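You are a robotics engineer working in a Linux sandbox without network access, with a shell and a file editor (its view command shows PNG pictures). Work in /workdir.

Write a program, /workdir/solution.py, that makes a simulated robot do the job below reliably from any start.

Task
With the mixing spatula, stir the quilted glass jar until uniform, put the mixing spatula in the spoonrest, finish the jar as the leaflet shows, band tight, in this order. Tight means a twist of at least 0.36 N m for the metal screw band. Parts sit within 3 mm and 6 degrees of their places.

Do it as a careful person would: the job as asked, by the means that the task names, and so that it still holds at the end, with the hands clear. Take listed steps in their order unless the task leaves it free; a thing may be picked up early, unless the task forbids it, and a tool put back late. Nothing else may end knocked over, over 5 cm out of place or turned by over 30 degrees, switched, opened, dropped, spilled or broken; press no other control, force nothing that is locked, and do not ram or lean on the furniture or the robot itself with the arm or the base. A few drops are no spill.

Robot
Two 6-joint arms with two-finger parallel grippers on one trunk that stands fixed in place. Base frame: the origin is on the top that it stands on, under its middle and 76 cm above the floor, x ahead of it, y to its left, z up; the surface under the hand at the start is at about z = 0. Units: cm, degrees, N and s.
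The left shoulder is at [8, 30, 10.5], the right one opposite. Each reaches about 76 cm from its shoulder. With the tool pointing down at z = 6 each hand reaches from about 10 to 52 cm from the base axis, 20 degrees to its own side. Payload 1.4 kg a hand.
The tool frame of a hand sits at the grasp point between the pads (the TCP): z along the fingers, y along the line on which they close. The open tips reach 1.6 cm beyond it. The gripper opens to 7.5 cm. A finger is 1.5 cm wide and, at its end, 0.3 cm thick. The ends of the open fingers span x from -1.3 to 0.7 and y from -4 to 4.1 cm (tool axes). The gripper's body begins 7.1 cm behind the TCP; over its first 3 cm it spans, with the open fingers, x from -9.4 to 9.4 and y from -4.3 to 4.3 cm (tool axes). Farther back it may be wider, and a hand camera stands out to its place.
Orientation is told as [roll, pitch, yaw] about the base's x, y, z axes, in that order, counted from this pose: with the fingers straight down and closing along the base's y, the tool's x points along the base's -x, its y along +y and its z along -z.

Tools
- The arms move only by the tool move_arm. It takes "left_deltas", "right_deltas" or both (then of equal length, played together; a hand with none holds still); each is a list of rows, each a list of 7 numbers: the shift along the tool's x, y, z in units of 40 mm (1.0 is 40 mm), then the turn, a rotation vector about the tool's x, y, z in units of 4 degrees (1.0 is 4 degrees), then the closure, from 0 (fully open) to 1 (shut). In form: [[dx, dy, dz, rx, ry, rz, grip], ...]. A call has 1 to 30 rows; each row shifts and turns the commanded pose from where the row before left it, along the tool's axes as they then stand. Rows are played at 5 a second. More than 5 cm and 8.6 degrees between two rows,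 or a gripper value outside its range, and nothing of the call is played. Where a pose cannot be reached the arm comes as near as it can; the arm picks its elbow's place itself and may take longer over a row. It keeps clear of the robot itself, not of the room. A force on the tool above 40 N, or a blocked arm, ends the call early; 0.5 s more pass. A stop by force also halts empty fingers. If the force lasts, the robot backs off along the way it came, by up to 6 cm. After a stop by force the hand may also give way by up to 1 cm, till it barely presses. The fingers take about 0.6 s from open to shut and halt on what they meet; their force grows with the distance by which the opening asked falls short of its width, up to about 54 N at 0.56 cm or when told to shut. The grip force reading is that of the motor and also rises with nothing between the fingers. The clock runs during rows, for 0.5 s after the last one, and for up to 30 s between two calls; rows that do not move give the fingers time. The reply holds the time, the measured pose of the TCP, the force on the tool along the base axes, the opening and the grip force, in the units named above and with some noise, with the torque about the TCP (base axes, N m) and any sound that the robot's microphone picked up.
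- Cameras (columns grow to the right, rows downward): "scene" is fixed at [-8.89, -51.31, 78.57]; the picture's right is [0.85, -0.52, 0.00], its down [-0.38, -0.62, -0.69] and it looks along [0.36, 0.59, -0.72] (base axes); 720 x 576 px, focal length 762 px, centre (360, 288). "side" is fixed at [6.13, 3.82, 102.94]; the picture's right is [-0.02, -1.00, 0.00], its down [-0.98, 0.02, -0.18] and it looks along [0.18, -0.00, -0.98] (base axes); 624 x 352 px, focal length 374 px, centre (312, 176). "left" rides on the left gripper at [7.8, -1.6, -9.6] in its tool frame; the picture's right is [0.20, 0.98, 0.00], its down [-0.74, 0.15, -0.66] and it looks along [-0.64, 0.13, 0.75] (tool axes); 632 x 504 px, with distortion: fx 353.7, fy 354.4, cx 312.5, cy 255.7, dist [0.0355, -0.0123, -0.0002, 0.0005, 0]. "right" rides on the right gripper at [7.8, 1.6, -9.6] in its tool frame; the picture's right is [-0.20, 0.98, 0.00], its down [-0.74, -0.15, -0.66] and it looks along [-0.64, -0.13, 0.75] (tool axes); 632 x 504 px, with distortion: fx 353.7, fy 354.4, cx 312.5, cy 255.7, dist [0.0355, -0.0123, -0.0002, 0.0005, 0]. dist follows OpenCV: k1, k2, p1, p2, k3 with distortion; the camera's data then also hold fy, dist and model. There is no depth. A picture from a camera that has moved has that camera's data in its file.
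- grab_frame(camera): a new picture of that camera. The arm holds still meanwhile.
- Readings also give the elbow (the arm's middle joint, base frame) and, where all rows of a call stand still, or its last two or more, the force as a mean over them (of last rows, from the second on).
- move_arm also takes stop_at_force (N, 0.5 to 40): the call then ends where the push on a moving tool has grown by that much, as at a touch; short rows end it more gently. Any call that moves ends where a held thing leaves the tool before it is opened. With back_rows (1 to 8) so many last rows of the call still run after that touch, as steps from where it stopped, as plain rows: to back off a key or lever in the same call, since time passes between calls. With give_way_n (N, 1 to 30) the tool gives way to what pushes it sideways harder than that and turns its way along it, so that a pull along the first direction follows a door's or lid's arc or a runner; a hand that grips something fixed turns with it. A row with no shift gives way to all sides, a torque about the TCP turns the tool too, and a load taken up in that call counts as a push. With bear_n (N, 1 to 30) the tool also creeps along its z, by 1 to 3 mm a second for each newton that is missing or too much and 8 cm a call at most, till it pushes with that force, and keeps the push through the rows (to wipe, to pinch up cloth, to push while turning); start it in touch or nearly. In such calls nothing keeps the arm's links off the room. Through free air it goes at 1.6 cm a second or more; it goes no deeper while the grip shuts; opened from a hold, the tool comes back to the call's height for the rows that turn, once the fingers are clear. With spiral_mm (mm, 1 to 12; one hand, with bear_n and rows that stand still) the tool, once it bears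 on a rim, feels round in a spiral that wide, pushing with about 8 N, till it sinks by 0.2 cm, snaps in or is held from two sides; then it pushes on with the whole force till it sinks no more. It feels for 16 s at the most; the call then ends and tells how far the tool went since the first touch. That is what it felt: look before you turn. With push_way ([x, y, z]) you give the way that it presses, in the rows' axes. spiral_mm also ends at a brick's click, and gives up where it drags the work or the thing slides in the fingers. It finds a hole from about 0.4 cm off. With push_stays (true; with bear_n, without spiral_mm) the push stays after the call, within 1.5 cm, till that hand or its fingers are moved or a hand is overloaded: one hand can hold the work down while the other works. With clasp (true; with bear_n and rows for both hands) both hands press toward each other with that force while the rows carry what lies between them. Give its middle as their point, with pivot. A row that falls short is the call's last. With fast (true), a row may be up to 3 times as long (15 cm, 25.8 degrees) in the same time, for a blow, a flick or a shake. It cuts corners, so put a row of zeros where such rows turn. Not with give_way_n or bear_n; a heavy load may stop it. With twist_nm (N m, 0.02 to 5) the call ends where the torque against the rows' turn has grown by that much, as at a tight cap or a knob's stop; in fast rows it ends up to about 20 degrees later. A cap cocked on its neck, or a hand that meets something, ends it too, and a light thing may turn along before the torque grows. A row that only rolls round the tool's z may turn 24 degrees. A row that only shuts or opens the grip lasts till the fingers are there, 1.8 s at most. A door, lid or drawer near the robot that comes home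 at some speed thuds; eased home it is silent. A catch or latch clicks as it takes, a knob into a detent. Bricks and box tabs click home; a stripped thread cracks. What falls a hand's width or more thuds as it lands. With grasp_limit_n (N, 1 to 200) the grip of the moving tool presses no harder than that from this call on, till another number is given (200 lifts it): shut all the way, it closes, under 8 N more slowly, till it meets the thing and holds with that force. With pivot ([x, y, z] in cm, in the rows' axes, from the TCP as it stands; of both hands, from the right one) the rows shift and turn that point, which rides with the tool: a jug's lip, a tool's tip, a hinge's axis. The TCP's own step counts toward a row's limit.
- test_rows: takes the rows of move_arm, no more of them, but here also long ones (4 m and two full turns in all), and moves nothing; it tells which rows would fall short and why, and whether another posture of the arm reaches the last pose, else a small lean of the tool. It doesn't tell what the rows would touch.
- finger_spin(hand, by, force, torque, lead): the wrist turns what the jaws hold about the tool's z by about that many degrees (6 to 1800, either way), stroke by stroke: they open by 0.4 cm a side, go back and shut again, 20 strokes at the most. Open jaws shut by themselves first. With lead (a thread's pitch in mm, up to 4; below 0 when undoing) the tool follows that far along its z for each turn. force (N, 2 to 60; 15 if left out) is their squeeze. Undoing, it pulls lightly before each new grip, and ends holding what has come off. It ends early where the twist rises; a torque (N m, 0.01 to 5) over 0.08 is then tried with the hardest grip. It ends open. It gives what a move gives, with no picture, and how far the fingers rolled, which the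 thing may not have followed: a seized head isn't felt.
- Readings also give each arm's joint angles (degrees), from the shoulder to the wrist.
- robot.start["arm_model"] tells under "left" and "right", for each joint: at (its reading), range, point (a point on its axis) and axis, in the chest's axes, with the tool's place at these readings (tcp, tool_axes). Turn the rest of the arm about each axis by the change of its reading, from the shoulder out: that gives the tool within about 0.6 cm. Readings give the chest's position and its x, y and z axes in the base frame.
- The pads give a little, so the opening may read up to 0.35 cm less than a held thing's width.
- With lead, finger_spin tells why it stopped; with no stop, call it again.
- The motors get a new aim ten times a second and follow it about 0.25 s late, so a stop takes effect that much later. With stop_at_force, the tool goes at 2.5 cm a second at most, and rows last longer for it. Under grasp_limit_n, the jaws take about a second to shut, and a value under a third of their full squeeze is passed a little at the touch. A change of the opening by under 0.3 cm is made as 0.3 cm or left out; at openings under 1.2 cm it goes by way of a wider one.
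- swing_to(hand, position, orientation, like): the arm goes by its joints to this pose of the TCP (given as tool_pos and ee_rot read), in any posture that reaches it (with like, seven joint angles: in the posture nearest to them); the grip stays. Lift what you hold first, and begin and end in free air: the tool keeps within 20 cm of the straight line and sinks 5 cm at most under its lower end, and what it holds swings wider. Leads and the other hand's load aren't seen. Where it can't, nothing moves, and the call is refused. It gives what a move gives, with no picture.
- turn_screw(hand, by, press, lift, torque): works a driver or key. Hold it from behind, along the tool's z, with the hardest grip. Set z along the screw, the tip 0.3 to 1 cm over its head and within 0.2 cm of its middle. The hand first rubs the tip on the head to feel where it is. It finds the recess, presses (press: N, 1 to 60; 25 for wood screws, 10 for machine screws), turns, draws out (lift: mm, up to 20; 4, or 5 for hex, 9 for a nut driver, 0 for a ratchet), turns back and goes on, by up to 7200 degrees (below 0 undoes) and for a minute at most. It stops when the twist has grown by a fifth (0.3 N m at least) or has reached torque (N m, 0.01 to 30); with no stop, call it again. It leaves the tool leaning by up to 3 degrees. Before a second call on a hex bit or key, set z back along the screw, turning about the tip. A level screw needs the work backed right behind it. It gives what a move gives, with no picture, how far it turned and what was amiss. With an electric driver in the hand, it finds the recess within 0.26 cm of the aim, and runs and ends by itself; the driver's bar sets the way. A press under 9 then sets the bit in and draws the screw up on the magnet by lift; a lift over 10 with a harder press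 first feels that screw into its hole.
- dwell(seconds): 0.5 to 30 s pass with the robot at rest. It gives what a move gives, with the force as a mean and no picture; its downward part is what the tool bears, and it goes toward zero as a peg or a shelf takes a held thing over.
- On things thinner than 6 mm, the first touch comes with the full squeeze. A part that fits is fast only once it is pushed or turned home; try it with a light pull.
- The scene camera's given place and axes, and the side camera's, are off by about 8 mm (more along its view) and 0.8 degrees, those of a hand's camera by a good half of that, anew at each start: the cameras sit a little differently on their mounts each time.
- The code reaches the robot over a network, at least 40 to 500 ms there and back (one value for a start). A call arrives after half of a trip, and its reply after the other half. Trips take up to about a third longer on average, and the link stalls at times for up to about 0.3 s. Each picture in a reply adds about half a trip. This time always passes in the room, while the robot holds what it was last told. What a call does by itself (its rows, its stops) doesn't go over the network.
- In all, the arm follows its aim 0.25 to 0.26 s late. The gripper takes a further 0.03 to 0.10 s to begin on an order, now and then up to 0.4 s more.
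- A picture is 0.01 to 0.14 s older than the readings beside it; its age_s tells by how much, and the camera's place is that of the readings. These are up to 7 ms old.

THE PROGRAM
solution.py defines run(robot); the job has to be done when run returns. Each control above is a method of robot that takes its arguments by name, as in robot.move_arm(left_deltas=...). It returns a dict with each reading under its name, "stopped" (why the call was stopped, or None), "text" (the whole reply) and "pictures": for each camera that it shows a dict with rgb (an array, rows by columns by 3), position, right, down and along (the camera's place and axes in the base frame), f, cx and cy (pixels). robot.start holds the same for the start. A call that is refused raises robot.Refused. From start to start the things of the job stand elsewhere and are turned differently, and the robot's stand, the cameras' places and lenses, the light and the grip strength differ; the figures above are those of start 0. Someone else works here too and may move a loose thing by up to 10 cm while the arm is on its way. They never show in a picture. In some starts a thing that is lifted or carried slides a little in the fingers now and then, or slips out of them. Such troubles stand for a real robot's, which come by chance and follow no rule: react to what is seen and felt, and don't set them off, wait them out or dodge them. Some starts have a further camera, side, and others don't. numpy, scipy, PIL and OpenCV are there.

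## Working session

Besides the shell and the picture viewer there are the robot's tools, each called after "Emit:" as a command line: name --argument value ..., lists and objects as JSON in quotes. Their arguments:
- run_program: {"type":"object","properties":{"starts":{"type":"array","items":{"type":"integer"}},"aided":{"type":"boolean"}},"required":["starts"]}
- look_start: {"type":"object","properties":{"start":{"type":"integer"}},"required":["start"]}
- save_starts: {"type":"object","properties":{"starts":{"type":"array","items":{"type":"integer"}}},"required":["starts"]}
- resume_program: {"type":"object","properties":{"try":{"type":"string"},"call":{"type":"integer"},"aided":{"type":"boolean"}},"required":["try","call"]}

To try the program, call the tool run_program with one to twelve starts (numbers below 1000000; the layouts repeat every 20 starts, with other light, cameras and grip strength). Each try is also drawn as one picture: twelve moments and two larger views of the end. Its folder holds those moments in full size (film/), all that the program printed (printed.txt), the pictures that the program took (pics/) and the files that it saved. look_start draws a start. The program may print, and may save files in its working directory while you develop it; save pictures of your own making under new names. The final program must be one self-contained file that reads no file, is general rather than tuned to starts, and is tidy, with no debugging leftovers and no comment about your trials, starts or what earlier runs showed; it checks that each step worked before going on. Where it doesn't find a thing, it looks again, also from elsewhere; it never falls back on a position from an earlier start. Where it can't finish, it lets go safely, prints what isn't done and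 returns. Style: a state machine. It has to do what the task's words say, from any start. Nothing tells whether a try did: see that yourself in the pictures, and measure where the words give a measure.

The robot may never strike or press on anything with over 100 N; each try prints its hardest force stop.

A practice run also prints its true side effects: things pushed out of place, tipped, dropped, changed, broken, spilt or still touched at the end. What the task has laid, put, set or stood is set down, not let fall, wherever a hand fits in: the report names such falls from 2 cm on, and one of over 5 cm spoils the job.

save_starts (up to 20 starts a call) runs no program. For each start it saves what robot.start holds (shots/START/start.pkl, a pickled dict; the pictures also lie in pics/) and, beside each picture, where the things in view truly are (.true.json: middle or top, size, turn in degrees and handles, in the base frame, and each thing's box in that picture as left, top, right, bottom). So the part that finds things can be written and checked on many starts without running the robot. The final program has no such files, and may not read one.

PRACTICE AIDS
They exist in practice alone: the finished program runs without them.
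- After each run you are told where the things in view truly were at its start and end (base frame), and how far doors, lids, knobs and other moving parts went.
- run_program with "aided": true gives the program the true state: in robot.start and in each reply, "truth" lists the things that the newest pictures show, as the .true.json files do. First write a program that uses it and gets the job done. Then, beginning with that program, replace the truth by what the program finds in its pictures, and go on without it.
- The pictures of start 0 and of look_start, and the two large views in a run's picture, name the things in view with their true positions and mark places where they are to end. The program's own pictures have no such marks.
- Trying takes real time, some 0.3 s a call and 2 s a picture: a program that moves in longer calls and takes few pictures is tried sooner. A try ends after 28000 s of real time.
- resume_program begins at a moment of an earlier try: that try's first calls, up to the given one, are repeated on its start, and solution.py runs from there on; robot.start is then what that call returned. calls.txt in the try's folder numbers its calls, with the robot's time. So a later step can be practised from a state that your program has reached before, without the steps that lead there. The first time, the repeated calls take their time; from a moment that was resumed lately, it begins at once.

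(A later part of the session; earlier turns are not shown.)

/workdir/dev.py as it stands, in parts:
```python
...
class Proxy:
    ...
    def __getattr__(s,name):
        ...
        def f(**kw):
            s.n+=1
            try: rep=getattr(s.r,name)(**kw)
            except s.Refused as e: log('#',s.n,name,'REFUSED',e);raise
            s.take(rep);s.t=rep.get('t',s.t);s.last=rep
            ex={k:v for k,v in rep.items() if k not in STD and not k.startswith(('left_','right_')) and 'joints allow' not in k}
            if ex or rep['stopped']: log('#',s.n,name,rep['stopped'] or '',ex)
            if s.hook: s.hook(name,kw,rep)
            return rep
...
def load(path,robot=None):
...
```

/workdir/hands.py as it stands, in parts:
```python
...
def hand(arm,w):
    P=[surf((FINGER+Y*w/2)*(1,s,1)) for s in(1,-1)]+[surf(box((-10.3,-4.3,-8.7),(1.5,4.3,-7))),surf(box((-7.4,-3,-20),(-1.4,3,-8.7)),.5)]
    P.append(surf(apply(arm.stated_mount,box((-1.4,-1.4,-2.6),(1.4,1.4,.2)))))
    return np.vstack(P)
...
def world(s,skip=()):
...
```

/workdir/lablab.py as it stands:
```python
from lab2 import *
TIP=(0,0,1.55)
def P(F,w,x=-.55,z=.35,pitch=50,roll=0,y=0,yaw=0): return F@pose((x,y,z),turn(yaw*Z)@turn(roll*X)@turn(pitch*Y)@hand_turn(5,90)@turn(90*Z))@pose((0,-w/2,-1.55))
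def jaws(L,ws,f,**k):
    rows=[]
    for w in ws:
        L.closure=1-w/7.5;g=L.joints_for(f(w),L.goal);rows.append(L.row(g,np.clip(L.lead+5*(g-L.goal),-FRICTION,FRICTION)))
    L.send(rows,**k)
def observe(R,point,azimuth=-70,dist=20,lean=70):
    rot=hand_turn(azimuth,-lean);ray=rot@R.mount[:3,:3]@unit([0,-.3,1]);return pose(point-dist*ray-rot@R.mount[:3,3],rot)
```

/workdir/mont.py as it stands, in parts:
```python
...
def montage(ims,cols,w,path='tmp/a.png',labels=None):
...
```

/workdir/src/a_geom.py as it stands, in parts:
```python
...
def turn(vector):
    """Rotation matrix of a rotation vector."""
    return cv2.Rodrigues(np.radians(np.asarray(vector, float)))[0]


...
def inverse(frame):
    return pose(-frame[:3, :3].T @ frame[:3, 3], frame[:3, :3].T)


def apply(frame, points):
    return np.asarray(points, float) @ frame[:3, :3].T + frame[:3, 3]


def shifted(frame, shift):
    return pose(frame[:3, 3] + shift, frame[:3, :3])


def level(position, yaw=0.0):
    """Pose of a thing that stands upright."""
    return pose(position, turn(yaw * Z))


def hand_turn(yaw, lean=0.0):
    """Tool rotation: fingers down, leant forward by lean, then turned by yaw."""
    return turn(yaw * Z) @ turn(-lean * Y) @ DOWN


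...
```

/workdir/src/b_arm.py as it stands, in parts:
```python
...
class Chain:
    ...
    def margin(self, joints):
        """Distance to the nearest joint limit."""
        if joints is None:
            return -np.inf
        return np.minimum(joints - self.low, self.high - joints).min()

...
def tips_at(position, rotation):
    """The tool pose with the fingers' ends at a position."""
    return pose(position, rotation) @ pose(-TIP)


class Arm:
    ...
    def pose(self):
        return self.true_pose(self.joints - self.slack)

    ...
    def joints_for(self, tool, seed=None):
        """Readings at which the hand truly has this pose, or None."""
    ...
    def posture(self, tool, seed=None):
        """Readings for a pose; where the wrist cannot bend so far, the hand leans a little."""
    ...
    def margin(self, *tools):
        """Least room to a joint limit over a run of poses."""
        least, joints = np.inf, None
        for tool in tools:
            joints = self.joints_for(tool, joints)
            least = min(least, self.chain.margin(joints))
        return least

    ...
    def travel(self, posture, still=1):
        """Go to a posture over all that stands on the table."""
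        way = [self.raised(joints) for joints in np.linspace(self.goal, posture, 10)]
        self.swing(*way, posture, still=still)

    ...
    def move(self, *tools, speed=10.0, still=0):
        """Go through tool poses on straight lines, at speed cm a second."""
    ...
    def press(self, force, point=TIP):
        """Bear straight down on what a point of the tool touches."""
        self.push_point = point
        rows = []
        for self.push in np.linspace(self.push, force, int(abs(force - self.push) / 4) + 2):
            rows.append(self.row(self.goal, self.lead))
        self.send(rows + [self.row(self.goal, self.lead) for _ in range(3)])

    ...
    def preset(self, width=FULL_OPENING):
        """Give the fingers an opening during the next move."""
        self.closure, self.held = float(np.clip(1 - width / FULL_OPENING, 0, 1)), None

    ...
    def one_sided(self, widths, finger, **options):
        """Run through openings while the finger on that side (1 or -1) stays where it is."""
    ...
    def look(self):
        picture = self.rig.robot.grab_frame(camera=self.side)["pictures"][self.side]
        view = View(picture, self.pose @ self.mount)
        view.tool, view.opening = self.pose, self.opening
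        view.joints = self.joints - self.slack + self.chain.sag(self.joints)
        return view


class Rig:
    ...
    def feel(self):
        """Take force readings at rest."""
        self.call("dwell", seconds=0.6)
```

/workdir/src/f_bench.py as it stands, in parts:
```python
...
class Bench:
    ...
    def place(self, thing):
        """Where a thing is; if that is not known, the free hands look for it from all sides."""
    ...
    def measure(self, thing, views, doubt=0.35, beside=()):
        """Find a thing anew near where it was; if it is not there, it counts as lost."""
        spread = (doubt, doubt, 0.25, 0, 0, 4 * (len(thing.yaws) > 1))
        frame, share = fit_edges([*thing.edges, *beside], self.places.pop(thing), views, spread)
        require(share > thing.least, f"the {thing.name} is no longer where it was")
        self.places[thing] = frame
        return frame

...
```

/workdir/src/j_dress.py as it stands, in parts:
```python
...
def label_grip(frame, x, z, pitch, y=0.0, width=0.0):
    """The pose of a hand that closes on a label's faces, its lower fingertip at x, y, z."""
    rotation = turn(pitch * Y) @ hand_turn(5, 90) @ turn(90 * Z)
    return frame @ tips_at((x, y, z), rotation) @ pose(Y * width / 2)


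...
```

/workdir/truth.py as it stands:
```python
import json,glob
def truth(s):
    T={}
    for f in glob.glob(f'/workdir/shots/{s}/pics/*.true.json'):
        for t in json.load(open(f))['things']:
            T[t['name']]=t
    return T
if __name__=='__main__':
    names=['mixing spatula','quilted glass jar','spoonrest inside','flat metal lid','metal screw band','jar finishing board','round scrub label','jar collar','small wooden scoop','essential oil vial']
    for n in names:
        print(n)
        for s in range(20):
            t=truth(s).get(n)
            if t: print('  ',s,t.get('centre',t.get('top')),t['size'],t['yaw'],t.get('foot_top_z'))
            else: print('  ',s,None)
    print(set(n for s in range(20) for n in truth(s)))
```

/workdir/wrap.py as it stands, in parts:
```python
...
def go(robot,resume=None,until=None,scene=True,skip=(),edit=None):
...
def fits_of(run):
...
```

```bash
cd /workdir
sed -n '/== take the band/,$p' runs/049_start13/log.txt | grep -v '^   find' | grep -v test_rows | grep -v '~ .* lid' | cut -c1-130 | head -120; echo ------; sed -n '/== take the band/,/== take the collar/p' runs/049_start0/log.txt | grep -v '^   find' | grep -v test_rows | grep -v '~ .* \(lid\|band\)' | cut -c1-130 | head -120
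```

```text
== take the band call 149 t 288.0 01:48:16
   fit 38 band  ['l153'] [29.2  24.   -0.55] y30 t0 q0.79 d0.19 T [28.5, 24.9, 0.8] 
   fit 39 band  ['l155'] [29.15 23.96 -0.43] y30 t0 q0.72 d0.13 T [28.5, 24.9, 0.8] 
   land 159 [-0.03 -0.    0.09]
   shut 161 7.22 [1.7 0.  1.2]
== start the band call 162 t 310.6 01:48:44
   fit 40 band _held ['l164'] [30.6  10.03 12.52] y38 t1 q0.79 d0.09 T [30.3, 11.0, 13.7] 1
   fit 41 lid  ['l164'] [31.29  3.26  9.97] y0 t0 q0.71 d0.11 T [31.3, 4.3, 10.2] 
   hook 168 0.85
      ~ 170 jar [31.   3.9  5.1] y-101 t1
      ~ 172 band [31.   3.8 10.1] y158 t0
== tighten the band call 174 t 336.9 01:49:50
   fit 42 band  ['r177'] [30.96  3.08  8.62] y0 t0 q0.73 d0.38 T [31.0, 3.8, 10.1] 
   shut 180 6.17 [ 0.8 -0.1  0.1]
   fit 43 band  ['l181'] [31.51  2.88  8.6 ] y0 t0 q0.64 d0.58 T [31.0, 3.9, 10.1] 
   shut 184 7.19 [-0.8  0.9 -0. ]
      ~ 185 band [30.9  4.  10.1] y146 t0
      ~ 186 band [30.9  4.1 10.1] y132 t0
      ~ 187 band [30.9  4.1 10. ] y119 t0
      ~ 188 jar [30.8  4.1  5.1] y-102 t0
      ~ 188 band [30.9  4.1 10. ] y106 t0
      ~ 189 band [30.9  4.2 10. ] y93 t0
      ~ 191 band [30.9  4.1 10. ] y88 t0
   twist_band 191 0.06
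      ~ 192 band [30.9  4.1 10. ] y107 t0
   shut 194 7.16 [-0.6  0.8 -0. ]
      ~ 195 band [30.8  4.2 10. ] y94 t0
      ~ 196 band [30.8  4.2 10. ] y81 t0
      ~ 197 band [30.8  4.2  9.9] y68 t0
      ~ 198 band [30.8  4.2  9.9] y54 t0
      ~ 199 band [30.9  4.2  9.9] y42 t0
      ~ 201 band [30.9  4.2  9.9] y34 t0
   twist_band 201 0.08
      ~ 202 band [30.9  4.1  9.9] y51 t0
   shut 204 7.19 [-1.4  0.5  0.2]
      ~ 205 band [30.8  4.2  9.9] y38 t0
      ~ 206 band [30.8  4.2  9.9] y25 t0
      ~ 207 band [30.8  4.2  9.8] y11 t0
      ~ 208 band [30.8  4.2  9.8] y-2 t1
      ~ 209 band [30.8  4.2  9.8] y-15 t1
      ~ 211 band [30.8  4.2  9.8] y-21 t0
   twist_band 211 0.05
      ~ 212 band [30.8  4.1  9.8] y-13 t0
   shut 214 7.22 [-1.3  0.6  0.2]
      ~ 215 band [30.8  4.2  9.8] y-26 t0
      ~ 216 band [30.7  4.2  9.7] y-39 t0
      ~ 217 band [30.9  4.3  9.8] y-51 t1
      ~ 218 jar [31.   4.4  5.1] y-103 t1
      ~ 218 band [31.   4.4  9.8] y-55 t1
      ~ 220 band [31.2  4.5  9.7] y-62 t1
      ~ 221 band [31.3  4.5  9.7] y-66 t1
      ~ 222 jar [31.3  4.5  5.1] y-105 t1
      ~ 222 band [31.4  4.6  9.8] y-70 t1
      ~ 223 band [31.2  4.4  9.7] y-69 t0
      ~ 224 jar [31.1  4.3  5.1] y-103 t1
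   twist_band 224 0.65
== take the label call 228 t 434.6 01:54:48
   fit 44 collar  ['r232'] [41.82 10.04 -0.3 ] y-3 t0 q0.39 d1.08 T [42.2, 12.1, 1.7] 
   fit 45 label  ['l236'] [44.2  28.95  3.43] y-2 t0 q0.87 d0.08 T [43.4, 30.4, 3.9] 
      ~ 237 label [43.4 30.4  4.3] y-90 t0
      ~ 238 label [43.7 30.4  4.3] y-91 t0
      ~ 238 scoop [46.9 24.   4.5] y-91 t0
   one_sided 238 0.03
      ~ 239 label [44.  30.3  5.1] y-91 t2
      ~ 239 scoop [47.1 23.8  5. ] y-92 t2
      ~ 239 vial [46.9 18.3  3.9] y-91 t2
      ~ 239 board [43.4 19.4  2.3] y-91 t2
   feel 240 (array([ 0.12,  0.82, -5.1 ]), array([-0.38, -0.6 , 17.76]))
# 241 move_arm stopped in row 1 (right hand): the force on the tool passed its limit at 40 N (the readings are from after the stop
      ~ 241 label [43.9 30.3  3.9] y-91 t0
      ~ 241 scoop [47.  23.9  4.5] y-92 t0
      ~ 241 vial [46.9 18.4  3.6] y-91 t0
      ~ 241 board [43.3 19.4  2. ] y-91 t0
# 242 swing_to  {'stops so far': '1, the hardest at 40 N'}
!! take the label 242 the left arm stopped: stopped in row 1 (right hand): the force on the tool passed its limit at 40 N (the rea
# 243 swing_to  {'stops so far': '1, the hardest at 40 N'}
# 244 move_arm  {'stops so far': '1, the hardest at 40 N'}
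# 245 swing_to  {'stops so far': '1, the hardest at 40 N'}
# 246 move_arm  {'stops so far': '1, the hardest at 40 N'}
      ~ 246 collar [42.4 11.9  1.7] y-91 t0
== take the label call 246 t 478.7 01:56:39
# 247 move_arm  {'stops so far': '1, the hardest at 40 N'}
# 248 move_arm  {'stops so far': '1, the hardest at 40 N'}
   fit 46 collar  ['r249'] [42.48 10.37  0.19] y-4 t0 q0.49 d0.88 T [42.4, 11.9, 1.7] 
# 250 move_arm  {'stops so far': '1, the hardest at 40 N'}
# 251 move_arm  {'stops so far': '1, the hardest at 40 N'}
# 252 move_arm  {'stops so far': '1, the hardest at 40 N'}
   fit 47 label  ['l253'] [44.69 28.87  3.45] y-2 t0 q0.85 d0.50 T [43.9, 30.3, 3.9] 
# 254 move_arm  {'stops so far': '1, the hardest at 40 N'}
      ~ 254 label [44.  30.3  4.2] y-91 t0
# 255 move_arm  {'stops so far': '1, the hardest at 40 N'}
   one_sided 255 0.03
# 256 move_arm  {'stops so far': '1, the hardest at 40 N'}
      ~ 256 label [44.3 30.2  4.9] y-92 t1
      ~ 256 scoop [47.3 23.7  4.9] y-93 t1
      ~ 256 vial [47.2 18.3  3.8] y-92 t1
      ~ 256 board [43.5 19.4  2.2] y-92 t1
# 257 dwell  {'stops so far': '1, the hardest at 40 N'}
   feel 257 (array([ 0.04,  0.71, -5.34]), array([-0.05, -0.57, 17.66]))
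# 258 move_arm  {'stops so far': '1, the hardest at 40 N'}
      ~ 258 label [44.3 30.4  5.6] y-100 t42
      ~ 258 scoop [47.3 23.8  4.5] y-93 t0
!! take the label 258 the label does not come off its block
# 259 swing_to  {'stops so far': '1, the hardest at 40 N'}
# 260 move_arm  {'stops so far': '1, the hardest at 40 N'}
      ~ 260 label [43.1 29.5  8.6] y-169 t102
# 261 swing_to  {'stops so far': '1, the hardest at 40 N'}
# 262 move_arm  {'stops so far': '1, the hardest at 40 N'}
== take the label call 262 t 514.4 01:58:44
# 263 move_arm  {'stops so far': '1, the hardest at 40 N'}
      ~ 263 label [39.9 29.7  4.7] y-123 t90
# 264 move_arm  {'stops so far': '1, the hardest at 40 N'}
      ~ 264 label [39.9 29.6  4.7] y-150 t90
   fit 48 collar  ['r265'] [43.02 10.65  0.63] y-2 t0 q0.24 d0.75 T [42.5, 11.7, 1.7] 
!! take the label 265 the collar is no longer where it was
# 266 swing_to  {'stops so far': '1, the hardest at 40 N'}
# 267 move_arm  {'stops so far': '1, the hardest at 40 N'}
      ~ 267 label [37.1 29.3  7.5] y-151 t94
# 268 swing_to  {'stops so far': '1, the hardest at 40 N'}
      ~ 268 label [37.2 29.2  7.5] y-150 t90
------
== take the band call 146 t 283.6 01:48:30
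   fit 38 band  ['l149'] [28.28 25.09 -0.48] y-30 t0 q0.67 d0.19 T [28.5, 24.9, 0.8] 
   fit 39 band  ['l151'] [28.28 25.09 -0.45] y-30 t0 q0.63 d0.03 T [28.5, 24.9, 0.8] 
   land 154 [-0.06  0.05 -0.16]
   shut 156 7.2 [ 1.3 -0.4 -0.1]
== start the band call 157 t 301.7 01:48:53
   fit 40 band _held ['l159'] [30.26 11.66 12.74] y39 t1 q0.76 d0.22 T [30.4, 11.5, 13.9] 1
   fit 41 lid  ['l159'] [31.15  4.61 10.05] y0 t0 q0.73 d0.25 T [31.3, 4.4, 10.2] 
   hook 163 0.9
      ~ 165 jar [31.1  4.   5.1] y-95 t1
== tighten the band call 169 t 329.3 01:50:00
   fit 42 band  ['r172'] [31.25  3.92  9.05] y0 t0 q0.80 d0.81 T [31.2, 4.0, 10.1] 
   shut 175 6.17 [ 1.  -0.1 -0. ]
   fit 43 band  ['l176'] [31.91  3.85  8.67] y0 t0 q0.58 d0.76 T [31.3, 4.0, 10.1] 
   shut 179 7.25 [-1.9  1.3 -0.1]
   twist_band 186 0.06
   shut 189 7.21 [-1.2  1.   0.2]
   twist_band 196 0.06
   shut 199 7.18 [-1.6  1.4  0.1]
   twist_band 206 0.09
   shut 209 7.17 [-1.5  1.   0. ]
      ~ 212 jar [31.3  4.3  5.1] y-96 t1
      ~ 214 jar [31.6  4.3  5.1] y-97 t1
   twist_band 217 0.55
== take the label call 221 t 420.6 01:54:31
   fit 44 collar  ['r225'] [41.84 11.91  0.5 ] y1 t0 q0.57 d0.54 T [42.2, 12.1, 1.7] 
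   fit 45 label  ['l229'] [43.12 30.9   3.42] y0 t0 q0.82 d0.22 T [43.4, 30.4, 3.9] 
      ~ 230 label [43.4 30.4  4.2] y-90 t0
   one_sided 231 0.01
      ~ 232 label [44.1 30.2  5.1] y-91 t2
      ~ 232 scoop [47.1 23.7  5. ] y-92 t2
      ~ 232 vial [47.  18.3  4. ] y-92 t2
      ~ 232 board [43.4 19.4  2.4] y-91 t2
   feel 233 (array([ 0.75,  0.45, -4.97]), array([ 0.63,  0.1 , 16.14]))
      ~ 234 label [44.  30.3  3.9] y-91 t0
      ~ 234 scoop [47.1 23.8  4.5] y-92 t0
      ~ 234 vial [46.9 18.3  3.6] y-91 t0
      ~ 234 board [43.4 19.4  2. ] y-91 t0
!! take the label 234 the label does not come off its block
      ~ 238 collar [42.4 11.8  1.7] y-91 t0
== take the label call 238 t 462.8 01:56:17
   fit 46 collar  ['r241'] [42.06 11.59  0.46] y-1 t0 q0.57 d0.39 T [42.4, 11.8, 1.7] 
   fit 47 label  ['l245'] [43.7  30.8   3.43] y0 t0 q0.81 d0.59 T [44.0, 30.3, 3.9] 
      ~ 246 label [44.1 30.3  4.2] y-91 t0
   one_sided 247 0.01
      ~ 248 label [44.5 30.2  4.8] y-92 t1
      ~ 248 scoop [47.4 23.7  4.8] y-93 t1
      ~ 248 vial [47.2 18.2  3.8] y-93 t1
      ~ 248 board [43.6 19.4  2.2] y-92 t1
      ~ 249 label [44.5 30.2  5.1] y-92 t1
   feel 249 (array([-0.04,  1.48, -5.29]), array([ 0.07, -0.57, 18.12]))
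# 250 move_arm stopped in row 2 (right hand): the force on the tool passed its limit at 40 N (the readings are from after the stop
      ~ 250 label [44.5 30.2  3.9] y-92 t0
      ~ 250 scoop [47.5 23.7  4.5] y-93 t0
# 251 swing_to  {'stops so far': '1, the hardest at 40 N'}
!! take the label 251 the left arm stopped: stopped in row 2 (right hand): the force on the tool passed its limit at 40 N (the rea
# 252 swing_to  {'stops so far': '1, the hardest at 40 N'}
# 253 move_arm  {'stops so far': '1, the hardest at 40 N'}
# 254 swing_to  {'stops so far': '1, the hardest at 40 N'}
# 255 move_arm  {'stops so far': '1, the hardest at 40 N'}
== take the label call 255 t 498.1 01:58:07
# 256 move_arm  {'stops so far': '1, the hardest at 40 N'}
# 257 move_arm  {'stops so far': '1, the hardest at 40 N'}
   fit 48 collar  ['r258'] [42.26 11.6   0.56] y-2 t0 q0.57 d0.22 T [42.6, 11.8, 1.7] 
# 259 move_arm  {'stops so far': '1, the hardest at 40 N'}
# 260 move_arm  {'stops so far': '1, the hardest at 40 N'}
# 261 move_arm  {'stops so far': '1, the hardest at 40 N'}
   fit 49 label  ['l262'] [44.18 30.7   3.43] y0 t0 q0.80 d0.49 T [44.5, 30.2, 3.9] 
# 263 move_arm  {'stops so far': '1, the hardest at 40 N'}
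      ~ 263 label [44.5 30.2  4.2] y-92 t0
# 264 move_arm  {'stops so far': '1, the hardest at 40 N'}
   one_sided 264 0.01
# 265 move_arm  {'stops so far': '1, the hardest at 40 N'}
      ~ 265 label [46.8 30.3  6.4] y-90 t48
      ~ 265 collar [42.7 11.9  1.6] y-93 t0
      ~ 265 vial [47.4 18.2  3.6] y-93 t0
      ~ 265 board [43.8 19.4  2. ] y-93 t0
# 266 dwell  {'stops so far': '1, the hardest at 40 N'}
   feel 266 (array([ 1.98, -0.02,  0.37]), array([ 0.22,  0.57, 18.7 ]))
# 267 move_arm  {'stops so far': '1, the hardest at 40 N'}
      ~ 267 label [45.2 30.2 12.9] y-90 t8
# 268 move_arm  {'stops so far': '1, the hardest at 40 N'}
# 269 move_arm  {'stops so far': '1, the hardest at 40 N'}
== stick the label on call 269 t 532.7 01:59:53
# 270 move_arm  {'stops so far': '1, the hardest at 40 N'}
# 271 move_arm  {'stops so far': '1, the hardest at 40 N'}
# 272 move_arm  {'stops so far': '1, the hardest at 40 N'}
   fit 50 band  ['r273'] [31.47  4.28  8.6 ] y0 t0 q0.81 d0.61 T [31.5, 4.3, 9.7] 
# 274 move_arm  {'stops so far': '1, the hardest at 40 N'}
   fit 51 band  ['r276'] [31.42  4.31  8.58] y0 t0 q0.72 d0.06 T [31.5, 4.3, 9.7] 
   fit 52 band  ['l275'] [31.37  4.46  8.41] y0 t0 q0.55 d0.24 T [31.5, 4.3, 9.7] 
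   fit 53 label abel ['r276'] [31.5   4.11 11.82] y-0 t11 q0.80 d0.29 T [31.5, 4.0, 12.6] 8
# 277 move_arm  {'stops so far': '1, the hardest at 40 N'}
# 278 move_arm  {'stops so far': '1, the hardest at 40 N'}
# 279 move_arm  {'stops so far': '1, the hardest at 40 N'}
# 280 move_arm  {'stops so far': '1, the hardest at 40 N'}
# 281 move_arm  {'stops so far': '1, the hardest at 40 N'}
   fit 54 band  ['r283'] [31.38  4.4   8.51] y0 t0 q0.69 d0.12 T [31.5, 4.3, 9.7] 
   fit 55 band  ['l282'] [31.51  4.48  8.28] y0 t0 q0.65 d0.27 T [31.5, 4.3, 9.7] 
   fit 56 label abel ['r283'] [31.49  4.35 10.88] y-0 t9 q0.81 d0.47 T [31.3, 4.3, 11.8] 8
# 284 move_arm  {'stops so far': '1, the hardest at 40 N'}
# 285 move_arm  {'stops so far': '1, the hardest at 40 N'}
# 286 move_arm  {'stops so far': '1, the hardest at 40 N'}
      ~ 286 label [31.4  4.5 11. ] y-91 t3
# 287 move_arm  {'stops so far': '1, the hardest at 40 N'}
      ~ 287 label [31.4  4.6 11. ] y-91 t6
# 288 move_arm  {'stops so far': '1, the hardest at 40 N'}
# 289 move_arm  {'stops so far': '1, the hardest at 40 N'}
      ~ 289 jar [31.2  4.3  5.2] y-96 t3
      ~ 289 label [30.6  4.4 10.9] y-88 t3
   one_sided 289 1.57
# 290 move_arm  {'stops so far': '1, the hardest at 40 N'}
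      ~ 290 jar [31.5  4.4  5.1] y-96 t0
      ~ 290 label [31.4  4.5 10.6] y-86 t0
# 291 move_arm  {'stops so far': '1, the hardest at 40 N'}
# 292 move_arm  {'stops so far': '1, the hardest at 40 N'}
== smooth the label call 293 t 572.5 02:01:59
# 294 move_arm  {'stops so far': '1, the hardest at 40 N'}
# 295 move_arm  {'stops so far': '1, the hardest at 40 N'}
# 296 move_arm  {'stops so far': '1, the hardest at 40 N'}
```

```bash
cd /workdir
sed -i "s/and 'joints allow' not in k}/and 'joints allow' not in k and 'stops so far' not in k and name!='test_rows'}/" dev.py; cat hands.py meas.py mont.py; cat tmp/label6.py | head -60
```

```text
from dev import *
from scipy.spatial import ConvexHull,cKDTree
def surf(P,step=.3):
    P=np.array(P,float);h=ConvexHull(P);out=[]
    for t in h.simplices:
        a,b,c=P[t];n=int(max(np.linalg.norm(b-a),np.linalg.norm(c-a),np.linalg.norm(c-b))/step)+1
        out+=[a+(b-a)*i/n+(c-a)*j/n for i in range(n+1) for j in range(n+1-i)]
    return np.unique((np.array(out)/step*1.5).round(),axis=0)*step/1.5
def box(lo,hi): return [[x,y,z] for x in(lo[0],hi[0]) for y in(lo[1],hi[1]) for z in(lo[2],hi[2])]
def hand(arm,w):
    P=[surf((FINGER+Y*w/2)*(1,s,1)) for s in(1,-1)]+[surf(box((-10.3,-4.3,-8.7),(1.5,4.3,-7))),surf(box((-7.4,-3,-20),(-1.4,3,-8.7)),.5)]
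    P.append(surf(apply(arm.stated_mount,box((-1.4,-1.4,-2.6),(1.4,1.4,.2)))))
    return np.vstack(P)
from truth import truth
def world(s,skip=()):
    t=truth(s);t=t if isinstance(t,dict) else {x['name']:x for x in t}
    g=lambda k:np.array([v for n,v in t.items() if k in n][0]['centre'])
    C=dict(van=(26,34.5,2.1,10.5),lav=(33.5,41.5,1.7,8.2),b=(30,48.5,1.7,8),tub=(48.5,43.5,4.5,8),jar=(31.1,5.1,3.7,10.6),scoop=(*g('scoop')[:2],1.1,8.1),vial=(*g('vial')[:2],1.1,6.3),collar=(*g('collar')[:2],4.5,2.4),ped=(*g('flat')[:2],2.7,2),label=(*(g('label')[:2]+(1.8,0)),3,4),pole=(0,0,3,80),spoon=(35.5,-2.7,2.2,1.8),ram=(51.5,-23,4.5,5))
    def dist(P):
        o={}
        for k,(x,y,r,h) in C.items():
            if k in skip: continue
            a=np.hypot(P[:,0]-x,P[:,1]-y)-r;b=P[:,2]-h;o[k]=np.where((a<0)&(b<0),np.maximum(a,b),np.hypot(np.maximum(a,0),np.maximum(b,0))).min()
        o['table']=(P[:,2]-.9*((P[:,0]>37)&(P[:,1]>5)&(P[:,1]<34))).min()
        m=(P[:,1]>-12)&(P[:,1]<27)&(P[:,2]<27);o['leaf']=((48.8+.58*P[m,2]-P[m,0])*.865).min() if m.any() else 99
        k=min(o,key=o.get);return '%s %.1f'%(k,o[k])
    return g,dist
from dev import *
def closeups():
    rig=load('006_start8/cal')['rig'];out=[]
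    for d in pickle.load(open('/workdir/runs/004_start8/data.pkl','rb'))['data']:
        arm=getattr(rig,d['side']);arm.note(d['r']);v=View(d['pic'],arm.pose@arm.mount);v.tool=arm.pose;v.opening=arm.opening;out.append(v)
    return out
def plane(v,o,a,b,ra,rb,ppc,grid=1):
    A,B=np.meshgrid(np.arange(ra[0],ra[1],1/ppc),np.arange(rb[1],rb[0],-1/ppc))
    uv=v.project(np.array(o)+A[...,None]*a+B[...,None]*b).astype(np.float32)
    im=cv2.remap(v.rgb,uv[...,0],uv[...,1],cv2.INTER_CUBIC)
    if grid:
      for x in np.arange(np.ceil(ra[0]),ra[1],grid):
        for y in np.arange(np.ceil(rb[0]),rb[1],grid): cv2.circle(im,(int(round((x-ra[0])*ppc)),int(round((rb[1]-y)*ppc))),1,(255,0,0),-1)
        cv2.putText(im,'%g'%x,(int((x-ra[0])*ppc)-5,im.shape[0]-4),0,.35,(255,255,0),1)
      for y in np.arange(np.ceil(rb[0]),rb[1],grid): cv2.putText(im,'%g'%y,(2,int((rb[1]-y)*ppc)+4),0,.35,(255,255,0),1)
    return im
def upright(v,xy,r,rb,ppc):
    o=np.r_[xy,0];a=unit(np.cross(o-v.camera[:3,3],Z));return plane(v,o,a,Z,(-r,r),rb,ppc)
def row(ims,path='tmp/a.png'):
    def h(ims):
        H=max(i.shape[0] for i in ims);return np.hstack([np.pad(i,((0,H-i.shape[0]+4),(0,4),(0,0))) for i in ims])
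    rows=[h(r) for r in (ims if isinstance(ims[0],list) else [ims])];W=max(r.shape[1] for r in rows)
    cv2.imwrite('/workdir/'+path,np.vstack([np.pad(r,((0,0),(0,W-r.shape[1]),(0,0))) for r in rows])[:,:,::-1])
def overlay(v,edges,frame,size=420,pad=25):
    eye=apply(inverse(frame),v.camera[:3,3]);P=v.project(apply(frame,np.vstack([e.seen_from(eye)[0] for e in edges])))
    Q=np.clip(P,0,(632,504));c=(Q.min(0)+Q.max(0))/2;h=(Q.max(0)-Q.min(0)).max()/2+pad;s=size/2/h
    im=cv2.warpAffine(v.rgb,np.array([[s,0,size/2-s*c[0]],[0,s,size/2-s*c[1]]]),(size,size),flags=cv2.INTER_CUBIC)
    ok=sample(clear_mask(v),P[None],cv2.INTER_NEAREST)[0]
    for p,o in zip((P-c)*s+size/2,ok):
        if abs(p).max()<5000: cv2.circle(im,tuple((p*16).astype(int)),12,(255,0,0) if o else (0,80,255),-1,cv2.LINE_AA,4)
    return im
def rzmap(items,rr,zz,ppc=80,arc=(0,180)):
    Rg,Zg=np.meshgrid(np.arange(*rr,1/ppc),np.arange(zz[1],zz[0],-1/ppc));tot=0;n=1e-6
    for v,F in items:
        im=cv2.GaussianBlur(np.log(v.rgb+np.float32(25)),(0,0),.7);g=np.sqrt(((cv2.Sobel(im,5,1,0)/8)**2+(cv2.Sobel(im,5,0,1)/8)**2).mean(2));g=g/(g+.06);m=np.float32(clear_mask(v))
        h=heading(apply(inverse(F),v.camera[:3,3]))
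        for a in np.arange(-175,180,10):
            if not arc[0]<=abs(a)<=arc[1]: continue
            uv=v.project(apply(F,Rg[...,None]*direction(a+h)+Zg[...,None]*Z));w=sample(m,uv).min();tot=tot+w*sample(g,uv,cv2.INTER_CUBIC);n+=w
    im=tot/n;im=cv2.applyColorMap(np.uint8(255*(im-im.min())/np.ptp(im)),cv2.COLORMAP_TURBO)[:,:,::-1].copy()
    for r in np.arange(np.ceil(rr[0]*2)/2,rr[1],.5):
        for z in np.arange(np.ceil(zz[0]*2)/2,zz[1],.5):
            p=(int((r-rr[0])*ppc),int((zz[1]-z)*ppc));cv2.circle(im,p,1,(255,255,255),-1)
            if r%1==0 and z%1==0: cv2.putText(im,'%g,%g'%(r,z),p,0,.35,(255,255,255),1)
    return im
def radial(items,z,rr,arc,y=0):
    r=np.arange(*rr,.02);tot=0;n=1e-6
    for v,F in items:
        im=cv2.GaussianBlur(np.log(v.rgb+np.float32(25)),(0,0),.6);m=np.float32(clear_mask(v));e=apply(inverse(F),v.camera[:3,3])-Y*y
        a=np.arange(-177.5,180,5);a=np.radians(a[(abs(a)>=arc[0])&(abs(a)<=arc[1])]+heading(e))
        uv=v.project(apply(F,np.stack([np.outer(np.cos(a),r),np.outer(np.sin(a),r)+y,np.full((len(a),len(r)),z)],-1)))
        g=np.linalg.norm(np.gradient(sample(im,uv,cv2.INTER_CUBIC),axis=1),axis=2)/1.73/np.linalg.norm(np.gradient(uv,axis=1),axis=2);g=g/(g+.04);w=sample(m,uv).min(1);tot=tot+w@g;n+=w.sum()
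    p=tot/n;k=[i for i in range(1,len(r)-1) if p[i]>p[i-1] and p[i]>=p[i+1]];k=sorted(sorted(k,key=lambda i:-p[i])[:5])
    return ' '.join('%.2f(%d)'%(r[i],100*p[i]) for i in k)
import cv2,numpy as np
def montage(ims,cols,w,path='tmp/a.png',labels=None):
    if not ims: return
    h=int(max(i.shape[0]*w/i.shape[1] for i in ims));out=[]
    for k,im in enumerate(ims):
        t=np.zeros((h,w,3),np.uint8);hh=int(im.shape[0]*w/im.shape[1])
        t[:hh]=cv2.resize(np.ascontiguousarray(im),(w,hh),interpolation=cv2.INTER_AREA if w<im.shape[1] else cv2.INTER_CUBIC)
        cv2.putText(t,str(labels[k] if labels is not None else k),(4,16),0,0.55,(255,0,0),2);out.append(t)
    while len(out)%cols: out.append(np.zeros_like(out[0]))
    cv2.imwrite(path,np.vstack([np.hstack(out[i:i+cols]) for i in range(0,len(out),cols)])[:,:,::-1])
import sys; sys.path.insert(0,'/workdir')
from lablab import *
def run(robot):
    with Lab(robot,'037_start8/pinched',('label','band','board')) as b:
        L,R=b.L,b.O;band=b.d['band'];lab=b.d['lab']
        top=level(band[:3,3]+1.35*Z,-30)
        def obs(t): v=b.snap(t,R);b.ims[-1]=plane(v,top[:3,3],X,Y,(-4.5,4.5),(-4,5),40,0)
        def own(t): v=b.snap(t);b.ims[-1]=v.rgb[80:320,200:440]
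        dy=apply(inverse(lab)@L.pose,TIP)[1];log('dy',dy)
        L.move(P(lab,0,-.6,.8,95),P(lab,0,1.4,2.5,95),P(lab,0,1.8,3.6,88),speed=2,still=3);b.rig.call('dwell',seconds=.6);own('peel')
        if L.force[2]<-2: return
        L.move(P(lab,0,1,4.5,80),P(lab,0,z=9,pitch=45))
        R.press(0,TIP);R.move(shifted(R.target,3*Z),shifted(R.target,[0,-4,9]));qobs=b.d['qobs'];R.closure=0.;R.swing(R.goal-[8,10,0,0,0,0],qobs-[0,15,0,0,-10,0],qobs,still=2)
        band=b.see('band',BAND,band,[.3,.3,.1,0,0,0],R);top=level(band[:3,3]+1.35*Z,-30)
        L.move(shifted(P(top,0,z=3,pitch=45,yaw=20),[3,12,0]),P(top,0,x=-1.4,y=dy,z=1.9,pitch=45),still=2)
        def meas(tag):
            tip=apply(L.pose,TIP);F=b.see(tag,LABEL_FRONT,pose(tip,top[:3,:3]@turn(8*Y))@pose((1.2,-dy,-.25)),[.25,.08,.08,4,8,0],R)
            log('  tip in label',apply(inverse(F),tip),'rot',turn_vector(inverse(top)@F),'edge-top',apply(inverse(top)@F,2.4*X));return F
        F=meas('lab');e=apply(F,2.4*X)
        T=shifted(L.pose,apply(top,[2.4,0,.6])-e);pt=apply(inverse(L.pose),e)
        L.move(T,speed=2);L.settle(T,pt);F=meas('lab2')
        tip=apply(inverse(top)@L.pose,TIP)
        L.dip(tip[2]-.35,TIP);obs('down');x,y,z=apply(inverse(top)@L.pose,TIP);log('tip',x,y,z)
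        b.save('labeldown',band=band,top=top)
        L.move(P(top,0,x+.3,.1,90,y=y),speed=3,still=1);own('p90')
        L.dip(.3,TIP);L.goal=L.joints;L.press(5,TIP);own('press');T=L.target
        for ws in((.4,.8,.8,.8),(1.2,1.6,1.6,1.6),(2,2.5,2.5,2.5),(3,3.5,3.5,3.5)): jaws(L,ws,lambda w:T@pose((0,-w/2,0)));own('open')
        L.press(0,TIP);L.shift(1.5*Z,speed=2);own('up')
        b.save('labelfree',band=band,top=top)
```

```bash
cd /workdir && python - <<'E'
from wrap import *
fits,V=fits_of('049_start13')
montage([V[232].rgb,V[236].rgb,V[249].rgb,V[253].rgb],2,632)
E
```

```text
(no output)
```

View /workdir/tmp/a.png

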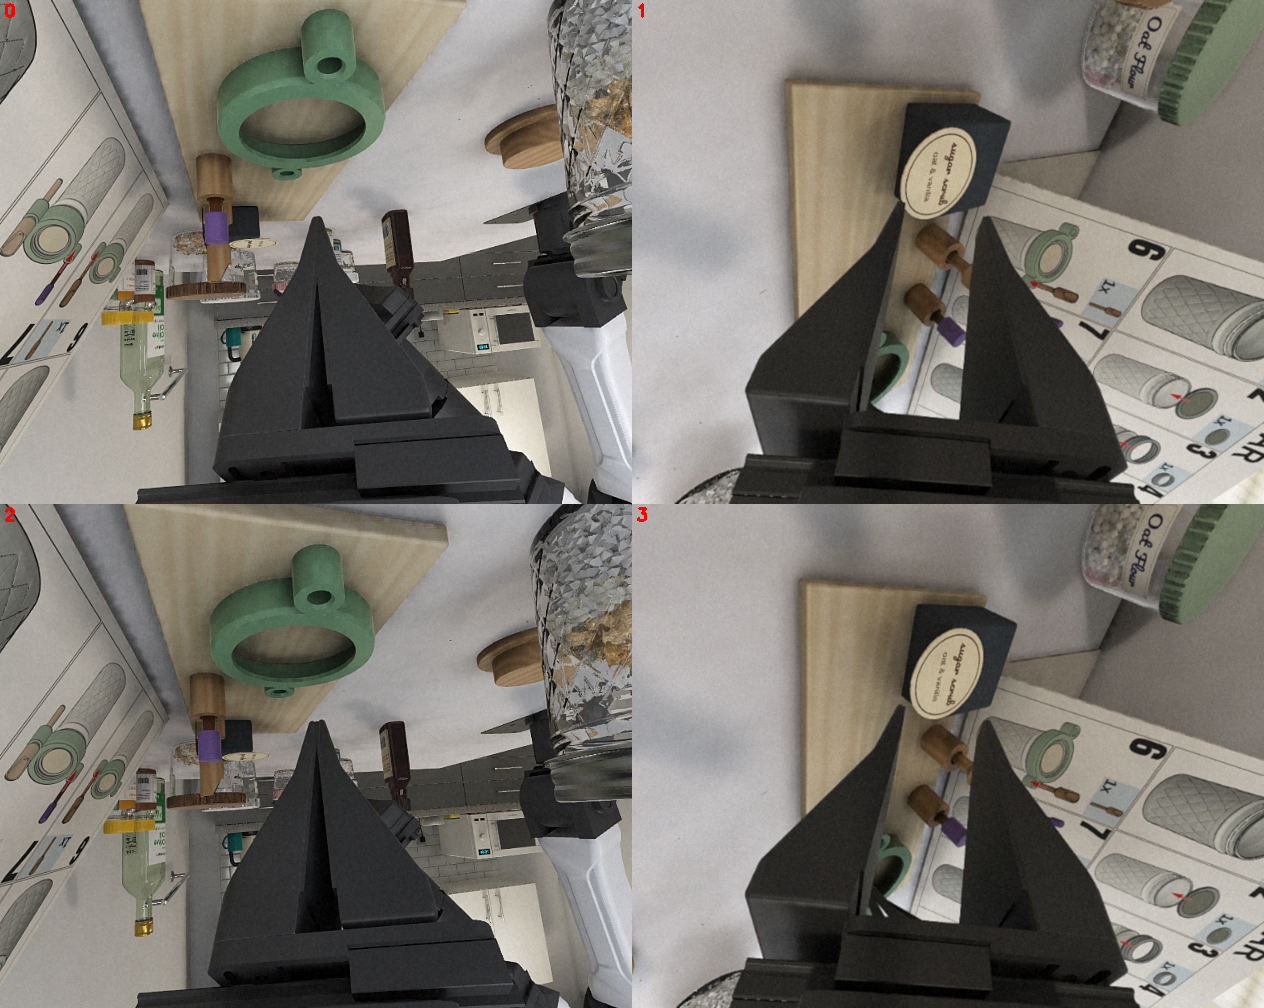

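```bash
cd /workdir && cat > tmp/s1.py <<'E'
import sys; sys.path.insert(0,'/workdir')
from hands import *
rig=load('006_start8/cal')['rig'];L,R=rig.left,rig.right
g,dist=world(8,skip=('collar',))
lab=level((43.4,30.4,3.9))
HL=hand(L,0)[::4];HL3=hand(L,3)[::4];HR=hand(R,0)[::4]
def lg(x,z,pitch,width=0,flip=0):
    rot=turn(pitch*Y)@hand_turn(5-10*flip,90)@turn((90-180*flip)*Z)
    return lab@tips_at((x,0,z),rot)@pose((1-2*flip)*Y*width/2)
for flip in(0,1):
    P=[(lg(-3.2,-1.05,50,3,flip),HL3),(lg(-.9,.35,50,3,flip),HL3)]+[(lg(x,z,p,0,flip),HL) for x,z,p in[(-.7,.6,70),(-.6,.8,95),(1.4,1.5,100),(4,2,100),(2,4,88)]]
    q=np.array([0,0,130,-20,90,90-180*flip]);ms=[]
    for T,_ in P: q=L.joints_for(T,q);ms.append(q.round())
    print('flip',flip,ms[0],ms[-2])
    tree=cKDTree(np.vstack([apply(T,H) for T,H in P]))
    for y in(15,17,19,21,23,25):
      res=[]
      for x in(40.5,42,43.5):
        for yaw in range(40,181,10):
          for lean in(-25,-15,20,30,40,50):
            T=tips_at((x,y,.9),hand_turn(yaw if lean>0 else yaw-180,lean))
            q=R.joints_for(T) if lean>0 else R.joints_for(T,np.array([30,26,72,79,25,93]))
            m=R.chain.margin(q)
            if m<3: continue
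            W=apply(T,HR);d=tree.query(W)[0].min();w=dist(W[W[:,2]>1.6] if W[np.linalg.norm(W-(x,y,.9),axis=1)>4][:,2].min()>2.9 else W)
            res.append((min(d,float(w.split()[1])+2 if 'table' not in w or float(w.split()[1])<.3 else 9),round(d,1),x,yaw,lean,w,round(m)))
      res.sort(reverse=True);print(y,[tuple(map(str,r[1:])) for r in res[:3]])
E
python tmp/s1.py
```

```text
flip 0 [ 12.  -7. 143.   5. 103. -79.] [  6.  46.  53.  91.  93. -83.]
15 [('4.0', '43.5', '90', '50', 'table -0.6', '52'), ('4.0', '42', '90', '50', 'table -0.6', '52'), ('4.0', '40.5', '90', '50', 'table -0.6', '53')]
17 [('2.0', '43.5', '90', '50', 'table -0.6', '53'), ('2.0', '42', '90', '50', 'table -0.6', '53'), ('2.0', '40.5', '90', '50', 'table -0.6', '54')]
19 [('0.1', '40.5', '80', '50', 'table -0.6', '63'), ('0.1', '40.5', '100', '50', 'table -0.6', '48'), ('0.1', '42', '90', '50', 'table -0.6', '54')]
21 [('0.0', '43.5', '80', '40', 'table -0.6', '23'), ('0.0', '43.5', '40', '50', 'table -0.6', '64'), ('0.0', '42', '70', '50', 'jar -0.8', '68')]
23 [('0.0', '42', '60', '40', 'table -0.6', '33'), ('0.0', '40.5', '80', '50', 'table -0.6', '60'), ('0.0', '40.5', '80', '40', 'table -0.6', '30')]
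25 [('0.0', '42', '50', '50', 'table -0.6', '53'), ('0.0', '43.5', '40', '50', 'table -0.6', '44'), ('0.0', '43.5', '50', '50', 'table -0.6', '48')]
flip 1 [-16.  -7. 143.   5.  75.  79.] [-9. 46. 53. 91. 86. 82.]
15 [('2.6', '40.5', '100', '30', 'table 0.7', '24'), ('2.4', '42', '90', '30', 'table 0.7', '28'), ('2.4', '42', '80', '30', 'table 0.7', '37')]
17 [('4.6', '43.5', '90', '50', 'table -0.6', '53'), ('4.5', '43.5', '100', '50', 'table -0.6', '46'), ('4.4', '42', '100', '50', 'table -0.6', '47')]
19 [('3.0', '43.5', '90', '50', 'table -0.6', '54'), ('2.9', '43.5', '100', '50', 'table -0.6', '39'), ('2.8', '42', '100', '50', 'table -0.6', '47')]
21 [('1.4', '43.5', '100', '50', 'table -0.6', '24'), ('1.3', '43.5', '90', '50', 'table -0.6', '47'), ('1.3', '42', '100', '50', 'table -0.6', '38')]
23 [('0.4', '43.5', '50', '50', 'table -0.6', '58'), ('0.4', '43.5', '60', '50', 'table -0.6', '58'), ('0.3', '40.5', '80', '40', 'table -0.6', '30')]
25 [('0.3', '43.5', '70', '50', 'table -0.6', '45'), ('0.3', '43.5', '80', '50', 'table -0.6', '36'), ('0.2', '42', '80', '50', 'table -0.6', '44')]
```

```bash
cd /workdir && cat > peel.py <<'E'
from wrap import *
import json
def pinch(bench):
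    left,right=bench.arms
    label = bench.places[Label] = pose(bench.place(Label)[:3, 3], bench.place(Board)[:3, :3])
    left.preset(3)
    left.travel(left.posture(label_grip(label, -4, 2.5, 50, width=3), np.array([0, 0, 130, -20, 90, 90])))
    tool=lambda h:tips_at(bench.places[Collar][:3, 3]+1.4*Y + h * Z, hand_turn(100, 38))
    right.preset(0);right.travel(right.posture(shifted(tool(6), -3 * Y)))
    right.move(tool(2.5), tool(0.3), speed=5);right.dip(0.7);right.press(27)
    label = bench.measure(Label, [left.look()])
    under = [(-3.2, 1), (-3.2, -1.05), (-1.55, -1.05), (-0.9, 0.35)]
    left.move(*[label_grip(label, x, z, 50, width=3) for x, z in under], speed=3, still=1)
    left.one_sided((2.5, 2, 1.5, 1, 0.5, 0, 0, 0), -1, grasp_limit_n=54)
def pull(bench,steps):
    left,right=bench.arms;label=bench.places[Label];ims=[];R=bench.rig.robot
    for s in steps:
        T=label_grip(label,*s[:3])
        if len(s)>3: p=apply(T,TIP);T=tips_at(p+(s[5] if len(s)>5 else 0)*Y,turn(s[4]*Z)@turn(s[3]*X)@T[:3,:3])
        left.move(T,speed=2,still=1);bench.rig.feel();v=left.look();ims.append(v.rgb[110:290,230:410].copy())
        log(s,'tip',apply(inverse(label)@left.pose,TIP),'F',left.force,'M',left.torque,'Fr',right.force.round(),R.say('scrub label'))
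        montage(ims,6,210,'m.png')
        if R.T('board').get('tilt',0)>1 or np.linalg.norm(left.force)>14: break
def main(robot,steps,resume=None):
    STATES['take the label']=(lambda b,t:pinch(b),Label,'done')
    STATES['stick the label on']=(lambda b,t:pull(b,steps),Label,'done')
    go(robot,resume,until='smooth the label',skip=ORDER[1:10],scene=False)
E
cat > solution.py <<'E'
import sys; sys.path.insert(0,'/workdir')
from peel import *
def run(robot):
    main(robot,[(-.7,.5,70),(-.5,.6,95),(0,.8,95),(.6,1,95),(1.2,1.2,95),(1.8,1.4,95),(2.4,1.6,95),(3,1.8,95),(3.6,2,95),(4.2,2.2,95),(4.8,2.5,95),(5,3.2,93)])
E
python -c "import solution"
```

```text
(no output)
```

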